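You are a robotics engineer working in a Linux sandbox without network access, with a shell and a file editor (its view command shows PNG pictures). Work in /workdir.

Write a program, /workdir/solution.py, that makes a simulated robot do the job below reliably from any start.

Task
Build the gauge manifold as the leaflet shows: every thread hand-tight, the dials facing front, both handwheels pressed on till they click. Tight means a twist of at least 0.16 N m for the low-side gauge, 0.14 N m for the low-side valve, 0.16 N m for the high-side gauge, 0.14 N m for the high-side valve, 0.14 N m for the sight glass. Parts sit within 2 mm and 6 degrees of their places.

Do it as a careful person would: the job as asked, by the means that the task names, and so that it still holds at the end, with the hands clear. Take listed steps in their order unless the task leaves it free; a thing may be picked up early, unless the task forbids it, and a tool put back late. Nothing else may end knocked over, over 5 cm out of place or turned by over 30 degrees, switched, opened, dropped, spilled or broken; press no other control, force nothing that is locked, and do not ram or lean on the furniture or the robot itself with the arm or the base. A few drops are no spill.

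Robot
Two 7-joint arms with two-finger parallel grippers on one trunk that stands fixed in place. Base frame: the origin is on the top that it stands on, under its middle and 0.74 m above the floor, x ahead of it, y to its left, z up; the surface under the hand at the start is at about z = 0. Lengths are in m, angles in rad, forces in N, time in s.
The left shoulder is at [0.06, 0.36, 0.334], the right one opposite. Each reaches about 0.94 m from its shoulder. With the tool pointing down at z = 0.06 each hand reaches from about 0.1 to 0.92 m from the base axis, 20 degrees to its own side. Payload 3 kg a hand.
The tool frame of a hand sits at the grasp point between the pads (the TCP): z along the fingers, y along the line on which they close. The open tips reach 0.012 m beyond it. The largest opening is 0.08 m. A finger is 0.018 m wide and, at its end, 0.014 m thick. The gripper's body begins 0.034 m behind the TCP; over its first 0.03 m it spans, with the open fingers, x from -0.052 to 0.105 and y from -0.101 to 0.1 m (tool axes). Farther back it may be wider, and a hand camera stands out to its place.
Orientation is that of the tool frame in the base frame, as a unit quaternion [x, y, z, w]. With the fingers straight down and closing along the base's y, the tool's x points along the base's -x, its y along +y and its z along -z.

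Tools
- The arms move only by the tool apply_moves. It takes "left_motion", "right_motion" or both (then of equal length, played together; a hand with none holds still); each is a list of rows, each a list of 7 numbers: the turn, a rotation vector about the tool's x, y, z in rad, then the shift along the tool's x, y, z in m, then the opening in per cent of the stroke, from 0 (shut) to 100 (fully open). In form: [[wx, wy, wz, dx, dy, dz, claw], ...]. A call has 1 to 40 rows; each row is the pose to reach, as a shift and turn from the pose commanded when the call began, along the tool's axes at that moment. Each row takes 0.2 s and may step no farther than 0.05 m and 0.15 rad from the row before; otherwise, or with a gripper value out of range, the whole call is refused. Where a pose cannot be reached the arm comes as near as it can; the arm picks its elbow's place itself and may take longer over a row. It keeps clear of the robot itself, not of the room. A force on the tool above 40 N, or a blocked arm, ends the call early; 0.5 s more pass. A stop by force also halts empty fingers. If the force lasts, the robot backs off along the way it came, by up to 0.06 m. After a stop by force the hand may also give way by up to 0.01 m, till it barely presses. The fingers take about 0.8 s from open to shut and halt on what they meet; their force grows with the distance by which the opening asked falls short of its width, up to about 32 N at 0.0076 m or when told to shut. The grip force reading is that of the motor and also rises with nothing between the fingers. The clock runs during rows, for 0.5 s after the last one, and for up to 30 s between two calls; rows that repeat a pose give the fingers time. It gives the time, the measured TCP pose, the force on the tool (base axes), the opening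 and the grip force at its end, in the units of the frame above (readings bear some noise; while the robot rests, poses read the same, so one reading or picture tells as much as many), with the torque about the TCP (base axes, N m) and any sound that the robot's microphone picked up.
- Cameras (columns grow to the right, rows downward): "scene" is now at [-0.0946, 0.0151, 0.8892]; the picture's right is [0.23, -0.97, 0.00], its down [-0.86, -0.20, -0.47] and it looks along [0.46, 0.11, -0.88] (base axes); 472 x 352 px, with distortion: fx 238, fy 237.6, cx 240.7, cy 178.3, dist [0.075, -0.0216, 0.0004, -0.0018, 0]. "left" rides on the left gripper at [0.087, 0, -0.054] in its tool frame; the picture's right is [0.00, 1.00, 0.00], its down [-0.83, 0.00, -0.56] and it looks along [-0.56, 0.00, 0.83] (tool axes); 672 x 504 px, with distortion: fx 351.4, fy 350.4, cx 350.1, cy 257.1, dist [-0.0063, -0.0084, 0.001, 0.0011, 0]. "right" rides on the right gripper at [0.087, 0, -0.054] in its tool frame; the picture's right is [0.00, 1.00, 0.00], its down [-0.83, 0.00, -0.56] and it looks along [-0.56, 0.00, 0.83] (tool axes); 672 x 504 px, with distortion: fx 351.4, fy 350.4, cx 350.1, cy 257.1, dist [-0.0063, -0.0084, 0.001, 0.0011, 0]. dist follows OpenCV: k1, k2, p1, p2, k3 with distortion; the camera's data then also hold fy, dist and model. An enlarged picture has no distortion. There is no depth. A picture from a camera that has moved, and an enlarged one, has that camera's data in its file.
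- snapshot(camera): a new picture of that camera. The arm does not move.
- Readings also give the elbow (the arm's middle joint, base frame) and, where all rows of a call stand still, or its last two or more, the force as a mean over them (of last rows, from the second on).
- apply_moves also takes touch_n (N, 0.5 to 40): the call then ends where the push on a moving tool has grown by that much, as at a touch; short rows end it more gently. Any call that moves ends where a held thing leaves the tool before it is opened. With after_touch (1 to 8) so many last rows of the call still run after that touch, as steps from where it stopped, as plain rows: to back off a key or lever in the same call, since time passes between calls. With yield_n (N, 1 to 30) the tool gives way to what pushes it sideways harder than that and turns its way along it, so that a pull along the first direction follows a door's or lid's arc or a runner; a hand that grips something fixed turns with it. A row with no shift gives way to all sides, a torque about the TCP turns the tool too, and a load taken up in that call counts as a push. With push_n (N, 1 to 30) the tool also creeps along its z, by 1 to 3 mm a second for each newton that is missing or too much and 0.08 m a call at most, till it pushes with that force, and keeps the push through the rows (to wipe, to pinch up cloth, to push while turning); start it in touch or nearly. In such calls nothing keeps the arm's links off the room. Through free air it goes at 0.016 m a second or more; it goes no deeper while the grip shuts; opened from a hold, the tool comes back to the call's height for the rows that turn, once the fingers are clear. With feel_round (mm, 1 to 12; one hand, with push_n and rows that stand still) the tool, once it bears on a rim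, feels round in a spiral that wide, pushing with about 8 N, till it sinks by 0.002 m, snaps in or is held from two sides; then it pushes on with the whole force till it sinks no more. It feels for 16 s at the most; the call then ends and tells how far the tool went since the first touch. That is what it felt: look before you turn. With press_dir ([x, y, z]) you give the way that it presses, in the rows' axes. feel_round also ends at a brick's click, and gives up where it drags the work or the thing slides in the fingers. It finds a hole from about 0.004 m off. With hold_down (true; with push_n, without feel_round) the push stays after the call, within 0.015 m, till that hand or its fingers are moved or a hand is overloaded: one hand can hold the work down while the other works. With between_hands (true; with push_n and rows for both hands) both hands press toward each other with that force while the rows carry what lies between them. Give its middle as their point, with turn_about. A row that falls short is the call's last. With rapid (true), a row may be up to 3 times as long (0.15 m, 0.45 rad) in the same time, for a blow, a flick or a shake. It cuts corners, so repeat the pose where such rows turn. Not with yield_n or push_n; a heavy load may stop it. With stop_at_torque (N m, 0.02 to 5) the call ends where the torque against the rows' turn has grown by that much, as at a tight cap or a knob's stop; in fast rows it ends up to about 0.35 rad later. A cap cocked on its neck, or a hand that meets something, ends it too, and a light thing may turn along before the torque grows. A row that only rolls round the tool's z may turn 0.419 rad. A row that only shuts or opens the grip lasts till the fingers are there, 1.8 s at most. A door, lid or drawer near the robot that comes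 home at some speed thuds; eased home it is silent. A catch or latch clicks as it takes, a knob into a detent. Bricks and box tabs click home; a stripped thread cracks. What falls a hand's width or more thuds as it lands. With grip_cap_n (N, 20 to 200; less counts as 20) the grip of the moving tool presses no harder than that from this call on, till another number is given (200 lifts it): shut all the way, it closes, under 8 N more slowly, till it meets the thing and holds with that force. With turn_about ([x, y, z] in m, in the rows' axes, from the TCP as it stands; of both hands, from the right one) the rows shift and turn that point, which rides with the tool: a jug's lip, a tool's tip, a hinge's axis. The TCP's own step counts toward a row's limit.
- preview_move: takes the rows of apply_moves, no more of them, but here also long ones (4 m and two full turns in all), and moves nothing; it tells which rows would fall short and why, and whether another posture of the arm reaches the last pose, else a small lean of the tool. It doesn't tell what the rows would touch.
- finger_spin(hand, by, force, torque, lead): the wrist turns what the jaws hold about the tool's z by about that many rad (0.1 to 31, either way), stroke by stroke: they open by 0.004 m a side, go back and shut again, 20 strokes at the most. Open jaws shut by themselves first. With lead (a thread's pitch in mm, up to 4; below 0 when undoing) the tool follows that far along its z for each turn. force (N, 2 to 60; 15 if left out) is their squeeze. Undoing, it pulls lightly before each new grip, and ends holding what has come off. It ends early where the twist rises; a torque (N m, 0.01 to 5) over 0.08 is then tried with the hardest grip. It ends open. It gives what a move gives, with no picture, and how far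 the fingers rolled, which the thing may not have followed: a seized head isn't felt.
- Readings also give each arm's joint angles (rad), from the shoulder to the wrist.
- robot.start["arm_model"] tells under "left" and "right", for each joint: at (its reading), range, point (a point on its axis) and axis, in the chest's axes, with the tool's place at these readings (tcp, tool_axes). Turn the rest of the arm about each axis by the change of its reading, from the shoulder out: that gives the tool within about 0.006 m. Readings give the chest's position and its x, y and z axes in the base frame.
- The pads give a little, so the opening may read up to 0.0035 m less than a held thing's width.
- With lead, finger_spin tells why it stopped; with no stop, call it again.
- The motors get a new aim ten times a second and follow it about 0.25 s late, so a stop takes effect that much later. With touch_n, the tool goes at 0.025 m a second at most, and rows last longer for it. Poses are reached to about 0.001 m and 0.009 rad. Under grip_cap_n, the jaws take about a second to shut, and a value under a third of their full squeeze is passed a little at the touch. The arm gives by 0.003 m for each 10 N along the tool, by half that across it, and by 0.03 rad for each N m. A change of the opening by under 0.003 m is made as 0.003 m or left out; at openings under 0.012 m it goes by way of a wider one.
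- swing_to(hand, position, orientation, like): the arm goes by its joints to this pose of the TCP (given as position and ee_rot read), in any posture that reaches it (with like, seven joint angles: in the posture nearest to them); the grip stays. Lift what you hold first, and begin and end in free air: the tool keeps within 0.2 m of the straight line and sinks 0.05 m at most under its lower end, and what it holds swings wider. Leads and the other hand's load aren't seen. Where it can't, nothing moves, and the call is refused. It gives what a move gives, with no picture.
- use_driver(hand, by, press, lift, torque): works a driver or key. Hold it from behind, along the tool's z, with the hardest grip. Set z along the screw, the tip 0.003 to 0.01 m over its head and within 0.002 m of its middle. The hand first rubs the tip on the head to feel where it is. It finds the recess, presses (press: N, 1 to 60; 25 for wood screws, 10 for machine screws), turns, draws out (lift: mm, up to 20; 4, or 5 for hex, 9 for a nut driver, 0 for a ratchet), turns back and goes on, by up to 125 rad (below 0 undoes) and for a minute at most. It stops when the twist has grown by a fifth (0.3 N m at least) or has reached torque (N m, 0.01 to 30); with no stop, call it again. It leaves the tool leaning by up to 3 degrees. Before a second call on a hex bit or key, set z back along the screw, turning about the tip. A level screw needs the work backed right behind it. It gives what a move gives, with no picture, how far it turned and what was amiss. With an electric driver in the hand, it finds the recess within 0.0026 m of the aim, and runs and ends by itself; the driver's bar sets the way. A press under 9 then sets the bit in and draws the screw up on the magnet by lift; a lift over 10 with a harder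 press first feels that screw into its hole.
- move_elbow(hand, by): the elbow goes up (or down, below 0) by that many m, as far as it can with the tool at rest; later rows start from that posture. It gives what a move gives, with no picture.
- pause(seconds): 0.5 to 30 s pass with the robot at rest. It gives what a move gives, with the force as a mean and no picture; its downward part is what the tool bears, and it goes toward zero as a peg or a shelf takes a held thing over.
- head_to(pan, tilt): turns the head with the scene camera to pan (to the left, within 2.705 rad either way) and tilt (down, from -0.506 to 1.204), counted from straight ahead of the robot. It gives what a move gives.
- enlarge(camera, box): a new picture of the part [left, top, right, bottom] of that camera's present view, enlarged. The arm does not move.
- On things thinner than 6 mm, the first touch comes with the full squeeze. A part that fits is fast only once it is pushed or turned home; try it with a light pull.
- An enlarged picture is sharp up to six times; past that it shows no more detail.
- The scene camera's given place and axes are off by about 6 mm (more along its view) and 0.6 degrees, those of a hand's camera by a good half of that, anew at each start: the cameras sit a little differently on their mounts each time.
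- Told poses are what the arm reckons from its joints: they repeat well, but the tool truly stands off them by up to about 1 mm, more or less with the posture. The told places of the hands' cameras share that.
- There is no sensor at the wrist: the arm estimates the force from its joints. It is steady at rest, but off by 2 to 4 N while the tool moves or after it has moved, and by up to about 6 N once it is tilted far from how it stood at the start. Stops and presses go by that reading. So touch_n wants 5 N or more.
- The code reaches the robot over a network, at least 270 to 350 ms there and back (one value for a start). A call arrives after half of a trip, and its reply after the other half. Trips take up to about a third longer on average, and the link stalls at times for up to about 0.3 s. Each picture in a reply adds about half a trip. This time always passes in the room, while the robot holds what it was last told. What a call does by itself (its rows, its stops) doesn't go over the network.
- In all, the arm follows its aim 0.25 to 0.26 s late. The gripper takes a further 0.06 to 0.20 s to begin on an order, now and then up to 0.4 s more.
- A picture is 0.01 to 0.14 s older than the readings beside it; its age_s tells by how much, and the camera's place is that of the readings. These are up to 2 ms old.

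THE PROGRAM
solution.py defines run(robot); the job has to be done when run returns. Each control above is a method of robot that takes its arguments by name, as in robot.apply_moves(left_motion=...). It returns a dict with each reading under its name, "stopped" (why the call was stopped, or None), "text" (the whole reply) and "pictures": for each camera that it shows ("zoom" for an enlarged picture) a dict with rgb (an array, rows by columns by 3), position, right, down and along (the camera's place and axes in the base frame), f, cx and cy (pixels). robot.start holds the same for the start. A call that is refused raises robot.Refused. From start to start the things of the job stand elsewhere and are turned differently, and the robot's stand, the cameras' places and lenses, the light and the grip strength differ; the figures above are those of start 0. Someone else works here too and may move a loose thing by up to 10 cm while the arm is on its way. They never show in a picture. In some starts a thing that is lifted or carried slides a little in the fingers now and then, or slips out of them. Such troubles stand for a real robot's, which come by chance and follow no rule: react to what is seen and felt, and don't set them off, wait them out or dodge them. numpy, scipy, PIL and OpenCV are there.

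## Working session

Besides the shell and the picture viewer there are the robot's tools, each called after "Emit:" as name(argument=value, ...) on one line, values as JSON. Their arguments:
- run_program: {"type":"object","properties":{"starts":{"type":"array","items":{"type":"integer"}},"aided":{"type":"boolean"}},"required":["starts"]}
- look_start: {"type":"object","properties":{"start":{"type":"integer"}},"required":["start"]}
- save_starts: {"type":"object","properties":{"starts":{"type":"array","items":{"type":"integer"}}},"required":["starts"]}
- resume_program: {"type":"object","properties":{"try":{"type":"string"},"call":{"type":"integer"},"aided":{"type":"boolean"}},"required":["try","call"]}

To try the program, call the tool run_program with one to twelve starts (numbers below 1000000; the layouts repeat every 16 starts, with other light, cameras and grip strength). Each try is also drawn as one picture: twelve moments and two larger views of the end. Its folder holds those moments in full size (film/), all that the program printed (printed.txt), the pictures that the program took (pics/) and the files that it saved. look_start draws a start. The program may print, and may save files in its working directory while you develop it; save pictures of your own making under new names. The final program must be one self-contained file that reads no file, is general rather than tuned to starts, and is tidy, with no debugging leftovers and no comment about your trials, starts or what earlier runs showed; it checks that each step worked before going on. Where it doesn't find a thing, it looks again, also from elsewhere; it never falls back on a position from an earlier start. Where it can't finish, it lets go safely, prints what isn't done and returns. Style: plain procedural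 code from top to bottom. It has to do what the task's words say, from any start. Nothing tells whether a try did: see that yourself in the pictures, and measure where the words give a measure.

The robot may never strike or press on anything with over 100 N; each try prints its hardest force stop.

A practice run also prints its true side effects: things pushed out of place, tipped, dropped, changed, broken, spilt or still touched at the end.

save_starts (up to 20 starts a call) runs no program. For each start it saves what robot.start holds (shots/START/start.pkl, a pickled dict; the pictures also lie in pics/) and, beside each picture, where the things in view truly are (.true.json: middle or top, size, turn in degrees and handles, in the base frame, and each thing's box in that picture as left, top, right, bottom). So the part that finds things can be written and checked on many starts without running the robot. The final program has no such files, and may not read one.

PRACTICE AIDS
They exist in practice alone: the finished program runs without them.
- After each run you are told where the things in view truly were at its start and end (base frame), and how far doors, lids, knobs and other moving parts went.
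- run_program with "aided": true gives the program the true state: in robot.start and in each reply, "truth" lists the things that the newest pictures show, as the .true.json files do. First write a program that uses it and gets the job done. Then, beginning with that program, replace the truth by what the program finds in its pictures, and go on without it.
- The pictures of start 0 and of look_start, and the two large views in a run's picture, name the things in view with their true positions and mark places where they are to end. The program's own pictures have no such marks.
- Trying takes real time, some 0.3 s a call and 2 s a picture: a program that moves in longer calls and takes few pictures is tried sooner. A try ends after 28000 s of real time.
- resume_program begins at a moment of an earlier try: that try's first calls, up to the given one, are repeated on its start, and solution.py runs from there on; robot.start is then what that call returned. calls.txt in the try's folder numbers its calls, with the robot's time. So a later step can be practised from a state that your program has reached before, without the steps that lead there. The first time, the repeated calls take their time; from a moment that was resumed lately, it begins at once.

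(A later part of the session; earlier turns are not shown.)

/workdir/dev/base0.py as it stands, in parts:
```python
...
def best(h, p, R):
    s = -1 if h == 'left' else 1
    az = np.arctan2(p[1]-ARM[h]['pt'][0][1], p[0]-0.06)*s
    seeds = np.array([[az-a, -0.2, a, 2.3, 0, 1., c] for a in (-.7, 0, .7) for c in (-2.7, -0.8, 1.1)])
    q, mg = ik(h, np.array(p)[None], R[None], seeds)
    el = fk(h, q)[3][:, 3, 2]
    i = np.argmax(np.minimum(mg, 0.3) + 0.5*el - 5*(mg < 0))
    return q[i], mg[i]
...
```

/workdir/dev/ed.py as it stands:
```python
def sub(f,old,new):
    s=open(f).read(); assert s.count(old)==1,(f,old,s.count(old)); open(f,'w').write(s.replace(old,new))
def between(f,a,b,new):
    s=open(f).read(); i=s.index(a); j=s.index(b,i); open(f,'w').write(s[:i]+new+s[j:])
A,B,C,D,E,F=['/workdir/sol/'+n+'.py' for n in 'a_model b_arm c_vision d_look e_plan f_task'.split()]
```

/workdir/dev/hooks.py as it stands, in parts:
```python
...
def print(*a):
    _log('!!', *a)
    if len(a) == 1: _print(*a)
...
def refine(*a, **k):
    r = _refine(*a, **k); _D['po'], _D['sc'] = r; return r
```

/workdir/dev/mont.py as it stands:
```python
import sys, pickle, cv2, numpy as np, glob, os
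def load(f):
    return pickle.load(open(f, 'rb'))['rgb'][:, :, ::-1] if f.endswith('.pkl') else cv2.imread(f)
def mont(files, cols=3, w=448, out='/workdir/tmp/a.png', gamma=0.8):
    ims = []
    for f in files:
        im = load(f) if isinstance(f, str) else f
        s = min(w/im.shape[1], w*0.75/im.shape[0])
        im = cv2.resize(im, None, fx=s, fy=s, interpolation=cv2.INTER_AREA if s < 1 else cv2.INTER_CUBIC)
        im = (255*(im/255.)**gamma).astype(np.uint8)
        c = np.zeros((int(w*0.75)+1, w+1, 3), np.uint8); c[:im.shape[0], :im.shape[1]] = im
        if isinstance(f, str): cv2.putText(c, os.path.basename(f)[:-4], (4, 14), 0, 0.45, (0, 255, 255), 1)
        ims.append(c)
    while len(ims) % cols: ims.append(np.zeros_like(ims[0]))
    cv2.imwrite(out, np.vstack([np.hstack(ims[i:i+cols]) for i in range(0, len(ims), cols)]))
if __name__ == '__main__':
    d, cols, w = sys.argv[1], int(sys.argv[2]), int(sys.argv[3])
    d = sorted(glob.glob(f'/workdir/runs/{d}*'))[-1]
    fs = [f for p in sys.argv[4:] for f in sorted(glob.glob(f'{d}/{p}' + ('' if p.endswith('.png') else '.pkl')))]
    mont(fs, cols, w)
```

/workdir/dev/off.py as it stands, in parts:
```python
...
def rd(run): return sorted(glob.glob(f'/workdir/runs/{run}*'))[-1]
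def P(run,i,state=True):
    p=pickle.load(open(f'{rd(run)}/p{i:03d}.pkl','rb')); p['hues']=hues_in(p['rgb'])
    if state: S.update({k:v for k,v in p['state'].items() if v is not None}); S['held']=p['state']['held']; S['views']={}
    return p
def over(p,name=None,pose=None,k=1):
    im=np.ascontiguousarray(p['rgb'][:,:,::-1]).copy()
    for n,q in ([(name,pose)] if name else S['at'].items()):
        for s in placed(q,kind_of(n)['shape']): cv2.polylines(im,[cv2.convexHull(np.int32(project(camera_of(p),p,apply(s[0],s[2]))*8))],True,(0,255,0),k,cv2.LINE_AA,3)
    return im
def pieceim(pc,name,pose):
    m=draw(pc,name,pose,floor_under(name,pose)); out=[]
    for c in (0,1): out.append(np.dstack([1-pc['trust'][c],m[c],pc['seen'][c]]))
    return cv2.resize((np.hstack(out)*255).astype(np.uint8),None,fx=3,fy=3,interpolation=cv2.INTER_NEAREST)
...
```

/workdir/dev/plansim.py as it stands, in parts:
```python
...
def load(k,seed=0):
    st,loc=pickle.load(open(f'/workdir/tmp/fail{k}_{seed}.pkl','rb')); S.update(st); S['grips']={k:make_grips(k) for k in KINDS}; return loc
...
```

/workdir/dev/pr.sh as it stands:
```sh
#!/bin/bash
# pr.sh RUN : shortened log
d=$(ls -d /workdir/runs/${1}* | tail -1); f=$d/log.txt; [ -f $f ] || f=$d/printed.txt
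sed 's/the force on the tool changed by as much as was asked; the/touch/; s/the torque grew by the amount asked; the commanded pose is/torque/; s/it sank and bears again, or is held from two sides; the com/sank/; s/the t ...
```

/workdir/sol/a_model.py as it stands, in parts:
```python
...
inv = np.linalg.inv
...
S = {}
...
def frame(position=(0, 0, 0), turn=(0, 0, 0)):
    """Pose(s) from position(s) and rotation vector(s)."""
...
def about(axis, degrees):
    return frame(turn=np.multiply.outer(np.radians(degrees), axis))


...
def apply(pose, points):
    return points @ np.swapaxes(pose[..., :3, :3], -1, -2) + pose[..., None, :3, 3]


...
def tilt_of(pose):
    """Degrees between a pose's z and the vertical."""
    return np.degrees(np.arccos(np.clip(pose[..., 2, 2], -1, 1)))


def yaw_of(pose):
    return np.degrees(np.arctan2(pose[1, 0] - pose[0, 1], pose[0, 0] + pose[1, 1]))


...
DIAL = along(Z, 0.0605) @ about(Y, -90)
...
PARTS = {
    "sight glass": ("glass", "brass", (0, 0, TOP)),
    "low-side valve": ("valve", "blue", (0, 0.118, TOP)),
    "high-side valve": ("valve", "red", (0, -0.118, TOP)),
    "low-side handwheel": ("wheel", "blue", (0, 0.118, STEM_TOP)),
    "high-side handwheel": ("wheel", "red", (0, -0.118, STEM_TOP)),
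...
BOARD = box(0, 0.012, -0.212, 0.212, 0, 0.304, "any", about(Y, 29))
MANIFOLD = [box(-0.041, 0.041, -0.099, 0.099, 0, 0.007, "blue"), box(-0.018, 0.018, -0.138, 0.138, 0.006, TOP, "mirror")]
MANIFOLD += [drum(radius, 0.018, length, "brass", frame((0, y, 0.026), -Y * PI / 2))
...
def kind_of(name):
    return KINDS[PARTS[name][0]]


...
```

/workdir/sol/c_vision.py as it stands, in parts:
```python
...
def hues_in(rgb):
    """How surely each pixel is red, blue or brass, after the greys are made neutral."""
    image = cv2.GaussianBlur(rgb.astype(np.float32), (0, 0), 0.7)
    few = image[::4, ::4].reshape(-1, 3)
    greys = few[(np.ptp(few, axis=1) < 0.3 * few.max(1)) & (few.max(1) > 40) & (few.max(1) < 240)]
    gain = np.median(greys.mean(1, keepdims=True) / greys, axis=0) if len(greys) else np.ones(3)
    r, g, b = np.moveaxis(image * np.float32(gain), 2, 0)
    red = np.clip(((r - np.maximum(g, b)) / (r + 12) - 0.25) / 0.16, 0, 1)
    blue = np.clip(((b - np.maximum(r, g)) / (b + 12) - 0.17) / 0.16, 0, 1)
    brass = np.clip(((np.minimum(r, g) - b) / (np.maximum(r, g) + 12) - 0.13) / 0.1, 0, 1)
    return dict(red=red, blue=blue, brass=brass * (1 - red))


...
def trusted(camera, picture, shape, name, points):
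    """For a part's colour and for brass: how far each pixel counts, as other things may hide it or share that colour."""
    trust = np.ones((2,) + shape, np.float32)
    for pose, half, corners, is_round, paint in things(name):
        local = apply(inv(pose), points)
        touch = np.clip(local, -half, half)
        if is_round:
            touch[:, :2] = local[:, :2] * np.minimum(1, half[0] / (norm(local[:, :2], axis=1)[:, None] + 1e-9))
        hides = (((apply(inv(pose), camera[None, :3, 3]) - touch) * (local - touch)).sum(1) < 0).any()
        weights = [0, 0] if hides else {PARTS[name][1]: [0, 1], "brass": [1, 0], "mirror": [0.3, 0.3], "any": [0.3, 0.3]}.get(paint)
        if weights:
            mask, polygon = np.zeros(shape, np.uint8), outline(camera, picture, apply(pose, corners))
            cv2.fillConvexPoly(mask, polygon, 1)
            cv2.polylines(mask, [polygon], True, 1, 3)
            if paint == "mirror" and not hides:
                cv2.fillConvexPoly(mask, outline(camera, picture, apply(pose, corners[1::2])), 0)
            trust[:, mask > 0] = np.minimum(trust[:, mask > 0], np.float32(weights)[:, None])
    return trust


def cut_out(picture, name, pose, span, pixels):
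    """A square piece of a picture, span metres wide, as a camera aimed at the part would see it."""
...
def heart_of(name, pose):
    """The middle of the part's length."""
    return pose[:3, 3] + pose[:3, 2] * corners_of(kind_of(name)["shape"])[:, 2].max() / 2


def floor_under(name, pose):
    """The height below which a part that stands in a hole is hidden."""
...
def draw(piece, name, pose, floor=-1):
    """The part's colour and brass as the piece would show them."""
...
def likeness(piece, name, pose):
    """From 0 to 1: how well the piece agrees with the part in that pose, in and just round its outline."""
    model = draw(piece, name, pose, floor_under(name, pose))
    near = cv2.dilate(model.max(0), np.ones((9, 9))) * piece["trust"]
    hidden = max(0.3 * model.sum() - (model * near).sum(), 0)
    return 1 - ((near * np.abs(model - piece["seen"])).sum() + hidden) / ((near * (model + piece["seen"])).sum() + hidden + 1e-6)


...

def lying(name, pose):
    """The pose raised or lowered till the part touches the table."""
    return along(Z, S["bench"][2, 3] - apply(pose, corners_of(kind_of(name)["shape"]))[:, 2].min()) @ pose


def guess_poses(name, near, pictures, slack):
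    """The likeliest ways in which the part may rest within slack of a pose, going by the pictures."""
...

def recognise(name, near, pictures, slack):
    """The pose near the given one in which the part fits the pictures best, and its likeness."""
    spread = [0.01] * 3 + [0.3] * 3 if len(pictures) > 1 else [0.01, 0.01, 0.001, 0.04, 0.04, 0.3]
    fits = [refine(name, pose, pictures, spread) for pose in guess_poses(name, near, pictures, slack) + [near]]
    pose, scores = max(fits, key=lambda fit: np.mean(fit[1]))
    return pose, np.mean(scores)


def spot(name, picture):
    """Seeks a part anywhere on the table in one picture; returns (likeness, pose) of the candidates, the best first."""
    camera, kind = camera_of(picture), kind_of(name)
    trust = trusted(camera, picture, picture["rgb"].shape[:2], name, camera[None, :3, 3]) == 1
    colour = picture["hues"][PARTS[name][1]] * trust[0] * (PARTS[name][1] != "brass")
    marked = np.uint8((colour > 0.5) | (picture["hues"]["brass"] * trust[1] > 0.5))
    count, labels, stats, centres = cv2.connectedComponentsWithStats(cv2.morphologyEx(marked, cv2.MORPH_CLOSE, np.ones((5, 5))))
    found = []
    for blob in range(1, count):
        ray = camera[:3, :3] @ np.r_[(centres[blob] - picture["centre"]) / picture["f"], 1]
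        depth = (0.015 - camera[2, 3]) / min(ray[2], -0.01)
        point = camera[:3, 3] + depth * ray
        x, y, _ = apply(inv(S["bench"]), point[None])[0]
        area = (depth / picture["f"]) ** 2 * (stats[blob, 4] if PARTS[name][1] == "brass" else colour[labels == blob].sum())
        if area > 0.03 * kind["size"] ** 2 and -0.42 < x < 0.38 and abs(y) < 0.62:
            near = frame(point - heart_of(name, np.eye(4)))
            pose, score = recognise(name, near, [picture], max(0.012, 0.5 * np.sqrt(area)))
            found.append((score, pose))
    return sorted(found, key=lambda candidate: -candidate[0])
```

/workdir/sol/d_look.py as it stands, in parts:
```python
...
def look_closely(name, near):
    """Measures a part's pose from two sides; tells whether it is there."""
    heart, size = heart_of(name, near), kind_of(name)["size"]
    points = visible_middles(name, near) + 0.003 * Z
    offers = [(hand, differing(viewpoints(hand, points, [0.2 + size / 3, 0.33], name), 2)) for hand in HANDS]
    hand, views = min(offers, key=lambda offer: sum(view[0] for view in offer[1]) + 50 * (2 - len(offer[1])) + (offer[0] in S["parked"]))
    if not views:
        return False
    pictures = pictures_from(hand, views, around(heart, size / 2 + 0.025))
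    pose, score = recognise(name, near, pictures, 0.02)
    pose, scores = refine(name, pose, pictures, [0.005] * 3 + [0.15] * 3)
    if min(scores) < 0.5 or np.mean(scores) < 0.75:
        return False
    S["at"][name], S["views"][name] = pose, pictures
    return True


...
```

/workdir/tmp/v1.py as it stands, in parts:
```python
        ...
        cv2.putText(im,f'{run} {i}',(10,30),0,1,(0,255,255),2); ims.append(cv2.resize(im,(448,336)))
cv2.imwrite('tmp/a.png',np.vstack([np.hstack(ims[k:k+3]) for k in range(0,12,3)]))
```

```bash
cd /workdir && cp -r sol sol_027 && cat > tmp/e.py <<'E'
exec(open('/workdir/dev/ed.py').read())
# teal plate
sub(C,'''    """How surely each pixel is red, blue or brass, after the greys are made neutral."""''','''    """How surely each pixel is red, blue or brass, after the greys are made neutral; the base plate's teal is no blue."""''')
sub(C,'''    brass = np.clip(((np.minimum(r, g)''','''    teal = np.clip((cv2.GaussianBlur(g - r, (0, 0), 1) / np.maximum(cv2.GaussianBlur(b - r, (0, 0), 1), 1) - 0.35) / 0.05, 0, 1)
    brass = np.clip(((np.minimum(r, g)''')
sub(C,'return dict(red=red, blue=blue, brass','return dict(red=red, blue=blue * (1 - teal), brass')
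sub(A,'0, 0.007, "blue")','0, 0.007, "teal")')
sub(C,'''        weights = [0, 0] if hides else {PARTS[name][1]: [0, 1], "brass": [1, 0], "mirror": [0.3, 0.3], "any": [0.3, 0.3]}.get(paint)
''','''        likely = {PARTS[name][1]: [0, 1], "brass": [1, 0], "teal": [0.5, 1], "mirror": [0.3, 0.3], "any": [0.3, 0.3]}
        weights = [0, 0] if hides else likely.get(paint)
''')
sub(C,'''def lying(name, pose):''','''def swivelled(name, pose, pictures):
    """A gauge's pose, turned about its dial's axis till its stem fits the pictures best."""
    pieces = [cut_out(picture, name, pose, 1.25 * kind_of(name)["size"], 80) for picture in pictures]
    angles = np.arange(-180, 180, 6)
    poses = pose @ DIAL @ about(Z, angles) @ inv(DIAL)
    misfits = [sum((piece["trust"] * np.abs(draw(piece, name, turned, floor_under(name, pose)) - piece["seen"]))[1].sum() for piece in pieces)
               for turned in poses]
    return poses[np.argmin(misfits + 0.04 * np.abs(angles) + 1000 * (poses[:, 2, 3] < -0.004))]


def lying(name, pose):''')
between(C,'def recognise(','def spot(','''def recognise(name, near, pictures, slack):
    """The pose near the given one in which the part fits the pictures best, and its likeness."""
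    spread = [0.01] * 3 + [0.3] * 3 if len(pictures) > 1 else [0.01, 0.01, 0.001, 0.04, 0.04, 0.3]
    fits = [refine(name, pose, pictures, spread) for pose in guess_poses(name, near, pictures, slack) + [near]]
    pose, scores = max(fits, key=lambda fit: np.mean(fit[1]))
    return pose, np.mean(scores)


def measure(name, near, pictures):
    """A part's pose from pictures of two sides, and its likeness in each; it stands straight unless they show that it leans."""
    pose = recognise(name, near, pictures, 0.02)[0]
    if PARTS[name][0] == "gauge":
        pose = swivelled(name, pose, pictures)
    pose, scores = refine(name, pose, pictures, [0.005] * 3 + [0.15] * 3)
    if tilt_of(pose) < 15:
        middle = (kind_of(name)["shape"][2][0] if PARTS[name][0] == "gauge" else frame(heart_of(name, np.eye(4))))[:3, 3]
        straight = frame(apply(pose, middle[None])[0], np.radians(yaw_of(pose)) * Z) @ frame(-middle)
        straight, likenesses = refine(name, straight, pictures, [0.005] * 3 + [0.001, 0.001, 0.15])
        if np.mean(likenesses) > np.mean(scores) - 0.025:
            return straight, likenesses
    return pose, scores


''')
sub(D,'''    pose, score = recognise(name, near, pictures, 0.02)
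    pose, scores = refine(name, pose, pictures, [0.005] * 3 + [0.15] * 3)
''','''    pose, scores = measure(name, near, pictures)
''')
E
python tmp/e.py && cat > tmp/v4.py <<'E'
exec(open('/workdir/dev/off.py').read())
import re
def err(name,pose,t): return f"ERR {((heart_of(name,pose)-t['centre'])*1000).round(1)} tilt {tilt_of(pose):.0f}/{t['tilt']} yaw {yaw_of(pose):.0f}/{t['yaw']}"
for run in sys.argv[1:]:
    d=rd(run); f=d+'/log.txt'
    import os
    if not os.path.exists(f): f=d+'/printed.txt'
    for l in open(f):
        m=re.search(r'look_closely (.*) (True|False) p(\d+) scores (\[.*?\]).*tilt (\d+) (ERR \[.*?\])',l)
        if not m: continue
        name,i=m[1],int(m[3])
        if os.environ.get('K','') not in name: continue
        a=P(run,i-1); b=P(run,i)
        if name not in S['at']: continue
        pose,sc=measure(name,S['at'][name],[a,b])
        print(run,i,name,np.round(sc,2),err(name,pose,b['truth'][name]),'| was',m[4],m[6],m[5],flush=True)
E
(K=gauge python tmp/v4.py 027_start8 027_start0 027_start3 > tmp/o1.txt & K=gauge python tmp/v4.py 027_start11 027_start10 026_start3 026_start9 > tmp/o2.txt; wait); cat tmp/o1.txt tmp/o2.txt
```

```text
027_start8 57 low-side gauge [0.87 0.87] ERR [ -5.8  -1.2 -11.4] tilt 53/104 yaw 171/-37.0 | was [0.67 0.92] ERR [ -7.9  -3.1 -13.5] 39
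027_start8 63 low-side gauge [0.97 0.93] ERR [-0.6 -0.2 -0.3] tilt 44/45 yaw 24/-66.0 | was [0.98 0.93] ERR [-0.6 -0.1 -0.2] 44
027_start8 73 low-side gauge [0.97 0.94] ERR [-0.1  1.3 -1.4] tilt 0/0 yaw -0/-91.0 | was [0.7  0.95] ERR [ 1.9  4.2 -2.7] 3
027_start8 76 low-side gauge [0.98 0.95] ERR [ 1.2 -1.  -0.8] tilt 15/18 yaw 161/-107.0 | was [0.   0.97] ERR [ 1.6  3.3 -2.8] 17
027_start8 79 low-side gauge [0.98 0.96] ERR [0.3 2.6 0.6] tilt 28/18 yaw -17/-107.0 | was [0.01 0.95] ERR [ 0.5  3.  -2.1] 19
027_start8 82 low-side gauge [0.95 0.98] ERR [ 0.  -0.6 -1.9] tilt 16/18 yaw -19/-107.0 | was [0.95 0.97] ERR [ 2.6  2.  -1.3] 25
027_start0 61 low-side gauge [0.98 0.99] ERR [-0.5 -0.2 -0.7] tilt 90/90 yaw 154/67.0 | was [0.98 0.99] ERR [-0.5 -0.2 -0.7] 90
027_start0 65 low-side gauge [0.98 0.98] ERR [-1.1  0.1 -1.4] tilt 91/90 yaw 151/59.0 | was [0.98 0.98] ERR [-1.1  0.1 -1.4] 91
027_start0 68 low-side gauge [0.99 0.98] ERR [-1.3  0.4 -1.3] tilt 91/90 yaw 151/57.0 | was [0.99 0.98] ERR [-1.3  0.4 -1.3] 91
027_start0 79 high-side gauge [0.99 0.97] ERR [ 0.2 -0.5  0.5] tilt 92/90 yaw -21/-110.0 | was [0.99 0.97] ERR [ 0.2 -0.5  0.5] 92
027_start0 83 high-side gauge [0.98 0.98] ERR [-0.9  0.2 -0.8] tilt 91/90 yaw 116/25.0 | was [0.98 0.98] ERR [-0.9  0.2 -0.8] 91
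027_start3 60 low-side gauge [0.99 0.98] ERR [ 0.7 -1.6 -1.2] tilt 62/63 yaw 155/65.0 | was [0.99 0.98] ERR [ 0.7 -1.6 -1.2] 62
027_start3 71 high-side gauge [0.86 0.91] ERR [-1.1 -0.6 -0.7] tilt 91/90 yaw 56/-31.0 | was [0.86 0.9 ] ERR [-1.  -0.4 -1.1] 91
027_start11 78 low-side gauge [0.92 0.94] ERR [-0.4  1.  -1.4] tilt 0/0 yaw 36/-54.0 | was [0.93 0.94] ERR [-1.2  2.7 -1.1] 7
027_start11 109 low-side gauge [0.91 0.99] ERR [-1.2  1.3 -1.8] tilt 0/0 yaw 135/45.0 | was [0.91 0.99] ERR [-1.1  1.5 -1.7] 1
027_start11 115 low-side gauge [0.93 0.98] ERR [-1.2  0.4 -1.1] tilt 0/0 yaw -2/-90.0 | was [0.95 0.99] ERR [-3.   0.3 -1.6] 3
027_start11 118 low-side gauge [0.97 0.97] ERR [-0.   1.1 -0.4] tilt 0/0 yaw -4/-92.0 | was [0.97 0.98] ERR [-1.   1.1 -0.2] 3
027_start11 121 low-side gauge [0.98 0.93] ERR [-1.1  0.2 -1. ] tilt 0/0 yaw -6/-92.0 | was [0.99 0.92] ERR [-3.2 -0.3 -1.6] 4
027_start11 124 low-side gauge [0.94 0.98] ERR [-0.7  1.4 -1.8] tilt 0/0 yaw -1/-92.0 | was [0.99 0.99] ERR [-1.5  1.5 -2.2] 1
027_start11 127 high-side gauge [0.94 0.98] ERR [-0.9  1.4 -1.2] tilt 0/0 yaw 1/-90.0 | was [0.94 0.98] ERR [-1.   1.3 -1.3] 1
027_start10 60 low-side gauge [0.98 0.97] ERR [-1.5 -0.5 -0.4] tilt 96/96 yaw -118/150.0 | was [0.98 0.98] ERR [-1.6 -0.4 -0.5] 96
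027_start10 71 high-side gauge [0.97 0.86] ERR [-0.1 -0.2  0.1] tilt 0/0 yaw -87/-176.0 | was [0.97 0.86] ERR [-0.1 -0.2  0. ] 1
026_start3 11 low-side gauge [0.93 0.99] ERR [-0.5 -0.5 -0.5] tilt 0/0 yaw -1/-90.0 | was [0.92 0.98] ERR [-0.1  1.6 -0.4] 8
026_start3 22 high-side gauge [0.89 0.93] ERR [-0.7 -0.5 -1.9] tilt 99/98 yaw 36/-28.0 | was [0.89 0.92] ERR [-0.7 -0.4 -1.9] 99
026_start3 26 high-side gauge [0.86 0.92] ERR [-0.5 -0.7 -0.1] tilt 89/90 yaw 31/-59.0 | was [0.86 0.92] ERR [-0.5 -0.7 -0.1] 89
026_start9 11 low-side gauge [0.95 0.89] ERR [-0.1 -0.9 -0.7] tilt 0/0 yaw -166/105.0 | was [0.95 0.93] ERR [-1.1 -1.6 -0.9] 2
026_start9 21 low-side gauge [0.98 0.98] ERR [-0.1 -0.2 -1.3] tilt 0/0 yaw 1/-90.0 | was [0.99 0.98] ERR [-0.3 -0.3 -1.2] 1
026_start9 24 high-side gauge [0.97 0.98] ERR [-0.1 -0.4  0.1] tilt 0/0 yaw -3/-90.0 | was [0.97 0.97] ERR [-0.4 -0.6  0.3] 3
```

```bash
cd /workdir && dev/pr.sh 027_start8 150 | grep -n "low gauge" | head -12; cat > tmp/v5.py <<'E'
exec(open('/workdir/dev/off.py').read())
name='low-side gauge'
a=P('027_start8',56); b=P('027_start8',57)
print(S['at'][name], b['truth'][name], S['leaflet'])
pose,sc=measure(name,S['at'][name],[a,b])
ims=[cv2.resize(over(p,name,pose),(640,480)) for p in (a,b)]
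pcs=[cv2.resize(pieceim(cut_out(p,name,pose,1.25*0.125,80),name,pose),(640,320)) for p in (a,b)]
cv2.imwrite('tmp/a.png',np.vstack([np.hstack(ims),np.hstack(pcs)]))
E
python tmp/v5.py
```

```text
3: low gauge at [0.4212 0.3218 0.0149] tilt 0 ERR [ 11.2 6.8 -37.1] ttilt 0 tyaw -90.0 yaw 2
13: low gauge at [0.4337 0.3283 0.0149] tilt 0 ERR [ 23.7 13.3 -37.1] ttilt 0 tyaw -90.0 yaw 3
30:[60s #28] plan low gauge right cost 0.5 lean 10/10 across 0.026 open 0.044 gc 0.0 goal [ 0.4102 -0.0755 0.01 ]
31:[60s #28] plan low gauge right cost 0.5 lean 10/10 across 0.026 open 0.044 gc 0.0 goal [ 0.4102 -0.0755 0.01 ]
68: low gauge at [0.4918 0.2865 0.046 ] tilt 1 ERR [-24.2 -24.5 9. ] ttilt 104 tyaw -37.0 yaw -150
118:[663s #320] look_closely low gauge True p57 scores [0.67 0.92] at [0.5081 0.3079 0.0235] tilt 39 ERR [ -7.9 -3.1 -13.5] ttilt 104 tyaw -37.0 yaw 170
119:[663s #320] plan low gauge left cost 2.2 lean 21/28 across 0.063 open 0.080 gc 0.8 goal [0.4103 0.3145 0.01 ]
120:[685s #330] pick_up low gauge p58 scores [0.9 0.59 0.92] w 0.0668
121:[691s #333] glance low gauge p59 0.95 at [0.4086 0.3125 0.0949] tilt 4 ERR [-6.4 6.5 -5.1] ttilt 49 tyaw -85.0 yaw 47 moved [-1.5 -1.2 -0.7]
122:[695s #336] glance low gauge p60 0.91 at [0.4091 0.3137 0.0533] tilt 1 ERR [-5.9 6.7 -4.7] ttilt 48 tyaw -90.0 yaw 45 moved [-0.8 -0.7 -0.6]
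124:[699s #339] glance low gauge p61 0.87 at [0.4116 0.3141 0.0309] tilt 6 ERR [-14.4 10.1 -6.1] ttilt 45 tyaw -66.0 yaw 58 moved [ 1.3 -0.5 -24.1]
125:[707s #343] look_closely low gauge True p63 scores [0.98 0.93] at [0.4254 0.3039 0.0368] tilt 44 ERR [-0.6 -0.1 -0.2] ttilt 45 tyaw -66.0 yaw 24
[[-0.8644  0.5027 -0.013   0.4924]
 [-0.5027 -0.8645 -0.0048  0.2867]
 [-0.0137  0.0024  0.9999  0.    ]
 [ 0.      0.      0.      1.    ]] {'name': 'low-side gauge', 'centre': [0.516, 0.311, 0.037], 'size': [0.063, 0.026, 0.092], 'yaw': -37.0, 'tilt': 104, 'foot_top_z': [-0.006, 0.081]} [[ 0.9925  0.122   0.      0.5013]
 [-0.122   0.9925  0.      0.1855]
 [ 0.      0.      1.      0.    ]
 [ 0.      0.      0.      1.    ]]
```

View /workdir/tmp/a.png

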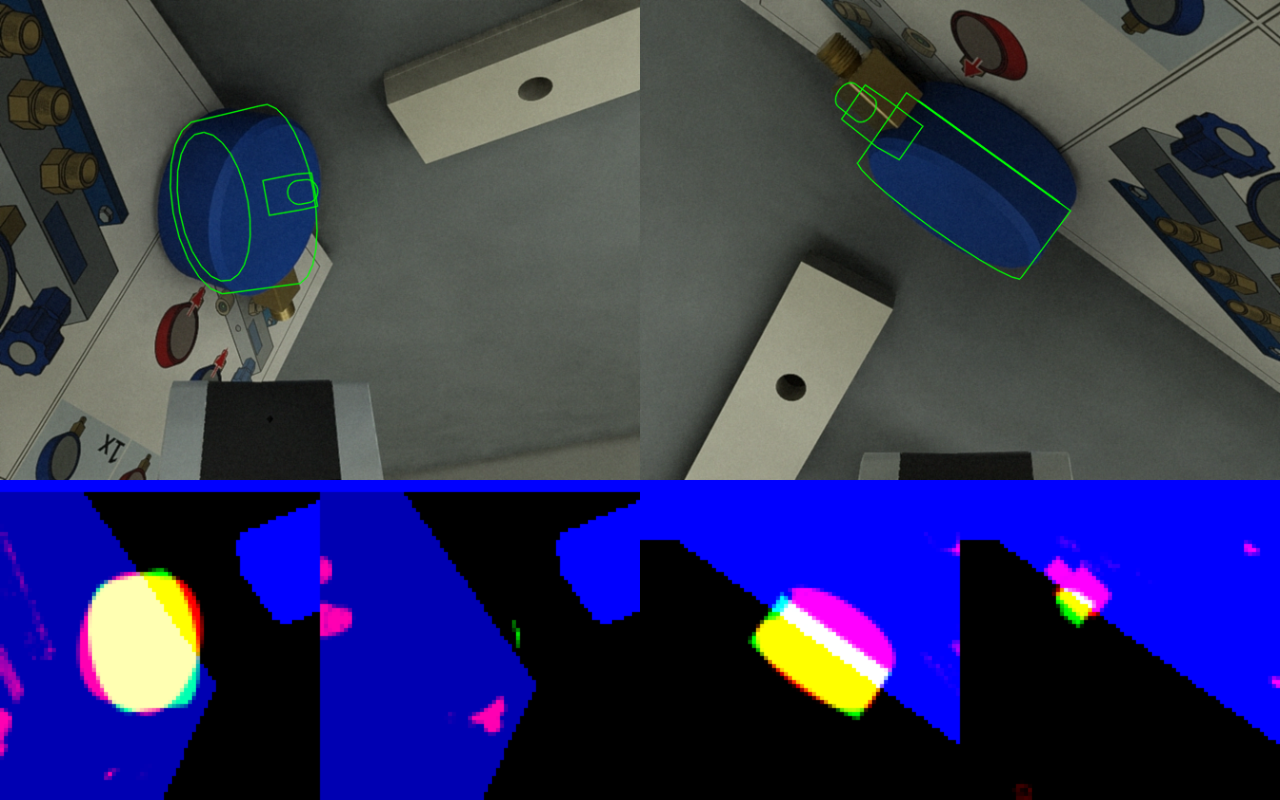

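```bash
cd /workdir && dev/pr.sh 027_start8 170 | sed -n 12,70p; cat > tmp/v6.py <<'E'
exec(open('/workdir/dev/off.py').read())
last=None
for f in sorted(glob.glob('runs/027_start8/p0[0-5]*.pkl')):
    p=pickle.load(open(f,'rb')); t=p['truth'].get('low-side gauge')
    if t and t['centre']!=last: print(f,t['centre'],t['tilt'],p['camera']); last=t['centre']
E
python tmp/v6.py
```

```text
[60s #28] take_stock p1
 low gauge at [0.4337 0.3283 0.0149] tilt 0 ERR [ 23.7 13.3 -37.1] ttilt 0 tyaw -90.0 yaw 3
 high gauge at [ 0.4303 -0.0472 0.046 ] tilt 1 ERR [ 0.3 -0.2 -0. ] ttilt 0 tyaw 94.0 yaw -175
 low wheel at [0.2564 0.2073 0.0152] tilt 1 ERR [-2.6 -1.7 7.2] ttilt 0 tyaw -82.0 yaw -14
 high wheel at [0.2708 0.0366 0.0153] tilt 1 ERR [-2.2 -0.4 7.3] ttilt 0 tyaw 9.0 yaw 14
 low valve at [0.3406 0.3675 0.0108] tilt 88 ERR [ 0.6 -0.5 -0.2] ttilt 90 tyaw -178.0 yaw -177
 high valve at [0.4169 0.2426 0.0109] tilt 89 ERR [ 0.9 -0.4 -0.1] ttilt 90 tyaw 13.0 yaw 13
 sight glass at [ 0.3664 -0.1637 0.0104] tilt 2 ERR [ 0.4 -0.7 -0.6] ttilt 0 tyaw -138.0 yaw -0
[60s #28] plan sight glass right cost 1.1 lean 28/30 across 0.028 open 0.043 gc 0.1 goal [ 0.1802 -0.0155 0. ]
[60s #28] plan sight glass right cost 1.1 lean 28/30 across 0.028 open 0.043 gc 0.1 goal [ 0.1802 -0.0155 0. ]
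[60s #28] plan low valve right cost 1.9 lean 2/0 across 0.024 open 0.039 gc 0.1 goal [0.2284 0.13 0.011 ]
[60s #28] plan low valve right cost 1.9 lean 2/0 across 0.024 open 0.039 gc 0.1 goal [0.2284 0.13 0.011 ]
[60s #28] plan high valve right cost 1.1 lean 9/10 across 0.024 open 0.039 gc 0.1 goal [0.1998 0.1014 0.011 ]
[60s #28] plan high valve right cost 0.4 lean 1/0 across 0.024 open 0.039 gc 0.1 goal [0.1921 0.109 0.011 ]
[60s #28] plan low wheel right cost 0.4 lean 1/0 across 0.037 open 0.052 gc 0.1 goal [0.2253 0.1345 0. ]
[60s #28] plan low wheel right cost 0.4 lean 1/0 across 0.037 open 0.052 gc 0.1 goal [0.2253 0.1345 0. ]
[60s #28] plan high wheel right cost 0.4 lean 1/0 across 0.037 open 0.052 gc 0.1 goal [0.2253 0.1345 0. ]
[60s #28] plan high wheel right cost 0.4 lean 1/0 across 0.037 open 0.052 gc 0.1 goal [0.2253 0.1345 0. ]
[60s #28] plan low gauge right cost 0.5 lean 10/10 across 0.026 open 0.044 gc 0.0 goal [ 0.4102 -0.0755 0.01 ]
[60s #28] plan low gauge right cost 0.5 lean 10/10 across 0.026 open 0.044 gc 0.0 goal [ 0.4102 -0.0755 0.01 ]
[60s #28] plan high gauge right cost 0.5 lean 1/0 across 0.026 open 0.044 gc 0.0 goal [ 0.4102 -0.0755 0.01 ]
[60s #28] plan high gauge right cost 0.5 lean 10/10 across 0.026 open 0.044 gc 0.0 goal [ 0.4102 -0.0755 0.01 ]
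[86s #33] look_closely sight glass True p11 scores [0.93 0.95] at [ 0.3659 -0.1628 0.0117] tilt 5 ERR [-0.1 0.2 0.7] ttilt 0 tyaw -138.0 yaw 3
[86s #33] plan sight glass left cost 1.4 lean 24/20 across 0.028 open 0.043 gc 0.1 goal [0.3553 0.1195 0.041 ]
[111s #44] pick_up sight glass p12 scores [0.86 0.9 0.94] w 0.0267
[116s #47] glance sight glass p13 0.94 at [0.3559 0.1175 0.0917] tilt 2 ERR [ 0.9 -1.5 -0.3] ttilt 4 tyaw -50.0 yaw 90 moved [ 0.1 -1.8 -0.4]
[119s #50] glance sight glass p14 0.94 at [0.3556 0.1183 0.0515] tilt 2 ERR [ 0.6 -1.7 -0.5] ttilt 3 tyaw -50.0 yaw 90 moved [ 0.2 -0.3 0.1]
[119s #50] lower_into True depth 0.0055 off [ 0.4 -1.5]
[123s #53] glance sight glass p15 0.95 at [0.3558 0.1179 0.0499] tilt 4 ERR [ 0.8 -2.1 -1.1] ttilt 0 tyaw -50.0 yaw 91 moved [ 0.6 -1.6 -2.1]
[123s #53] plan_over sight glass right sweep 180
[187s #83] stop {'stop_at_torque': 0.5} torque z 0.0595 w 0.0267 F [-0.9, 1.3, -0.8]
[199s #84] stop finger_spin {} tight z 0.0596 w 0.0415 F [0.2, 0.3, 0.2]
[202s #87] glance sight glass p16 0.95 at [0.3554 0.12 0.048 ] tilt 0 ERR [0.4 0. 0. ] ttilt 0 tyaw -45.0 yaw 57 moved [0.1 0.5 0. ]
[202s #87] screw_in sight glass turned 3.01
[202s #87] install sight glass DONE
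[208s #91] look_closely low valve True p18 scores [0.94 0.91] at [0.3394 0.3676 0.0118] tilt 89 ERR [-0.6 -0.4 0.8] ttilt 90 tyaw -178.0 yaw -178
[208s #91] plan low valve None
[208s #91] plan low valve right cost 5.6 lean 1/0 across 0.024 open 0.039 gc 0.1 goal [0.1771 0.13 0.011 ]
[230s #98] pick_up low valve p19 scores [0.94 0.94 0.89] w 0.0241
[235s #101] glance low valve p20 0.93 at [0.194 0.1199 0.0498] tilt 91 ERR [ 0. -0.1 -1.2] ttilt 91 tyaw -60.0 yaw -30 moved [-0.5 0.3 -0.8]
[238s #102] stop {'touch_n': 6} touch z 0.0195 w 0.0241 F [-0.8, -1.8, 0.7]
[246s #108] look_closely low valve True p22 scores [0.95 0.95] at [0.1957 0.1193 0.0109] tilt 90 ERR [-0.3 -0.7 -0.1] ttilt 90 tyaw -30.0 yaw -30
[246s #108] plan low valve right cost 3.5 lean 40/50 across 0.024 open 0.039 gc 0.1 goal [0.3553 0.2375 0.04 ]
[259s #115] pick_up low valve p23 scores [0.95 0.95 0.94] w 0.0245
[266s #118] glance low valve p24 0.90 at [0.3548 0.2382 0.1016] tilt 2 ERR [-0.2 0.2 1.6] ttilt 0 tyaw -60.0 yaw 140 moved [-0.6 0.6 1.1]
[271s #120] stop {'touch_n': 6} touch z 0.0609 w 0.0245 F [-2.5, -0.4, 0.6]
[271s #121] glance low valve p25 0.92 at [0.3544 0.2387 0.0602] tilt 1 ERR [-0.6 0.7 1.2] ttilt 0 tyaw -60.0 yaw 140 moved [-0.4 0.4 -0.2]
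[271s #121] lower_into True depth 0.0068 off [-0.6 0.7]
[274s #124] glance low valve p26 0.95 at [0.3549 0.2373 0.0596] tilt 1 ERR [-0.1 -0.7 0.6] ttilt 0 tyaw -60.0 yaw 121 moved [-0.4 -0.2 0.6]
[274s #124] plan_over low valve right sweep 180
[353s #157] stop finger_spin {} tight z 0.0606 w 0.0337 F [-0.3, -0.3, 0.6]
[356s #160] glance low valve p27 0.92 at [0.3552 0.2376 0.0571] tilt 2 ERR [ 0.2 -0.4 1.1] ttilt 0 tyaw -85.0 yaw 34 moved [-0.1 0.1 1.1]
[356s #160] screw_in low valve turned 2.95
[356s #160] install low valve DONE
[361s #164] look_closely high valve False p29 scores [0. 0.] at [ 0.4023 0.2758 -0.1362] tilt 21 ERR [ -63.7 67.8 -147.2] ttilt 90 tyaw 13.0 yaw 3
[367s #172] take_stock p30
 low gauge at [0.4918 0.2865 0.046 ] tilt 1 ERR [-24.2 -24.5 9. ] ttilt 104 tyaw -37.0 yaw -150
 high gauge at [ 0.4302 -0.0472 0.046 ] tilt 0 ERR [ 0.2 -0.2 0. ] ttilt 0 tyaw 94.0 yaw -175
 low wheel at [0.2564 0.2073 0.0152] tilt 1 ERR [-2.6 -1.7 7.2] ttilt 0 tyaw -82.0 yaw -14
runs/027_start8/p001.pkl [0.41, 0.315, 0.052] 0 scene
runs/027_start8/p027.pkl [0.516, 0.311, 0.037] 104 right
runs/027_start8/p059.pkl [0.415, 0.306, 0.1] 49 left
```

```bash
cd /workdir && ls runs/027_start8/film | head -20; python dev/mont.py 027_start8 3 448 p017 p018 p019 p023 p027 p028
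```

```text
00_0s.png
01_29s.png
02_86s.png
03_113s.png
04_145s.png
05_217s.png
06_271s.png
07_375s.png
08_466s.png
09_582s.png
10_801s.png
11_884s.png
```

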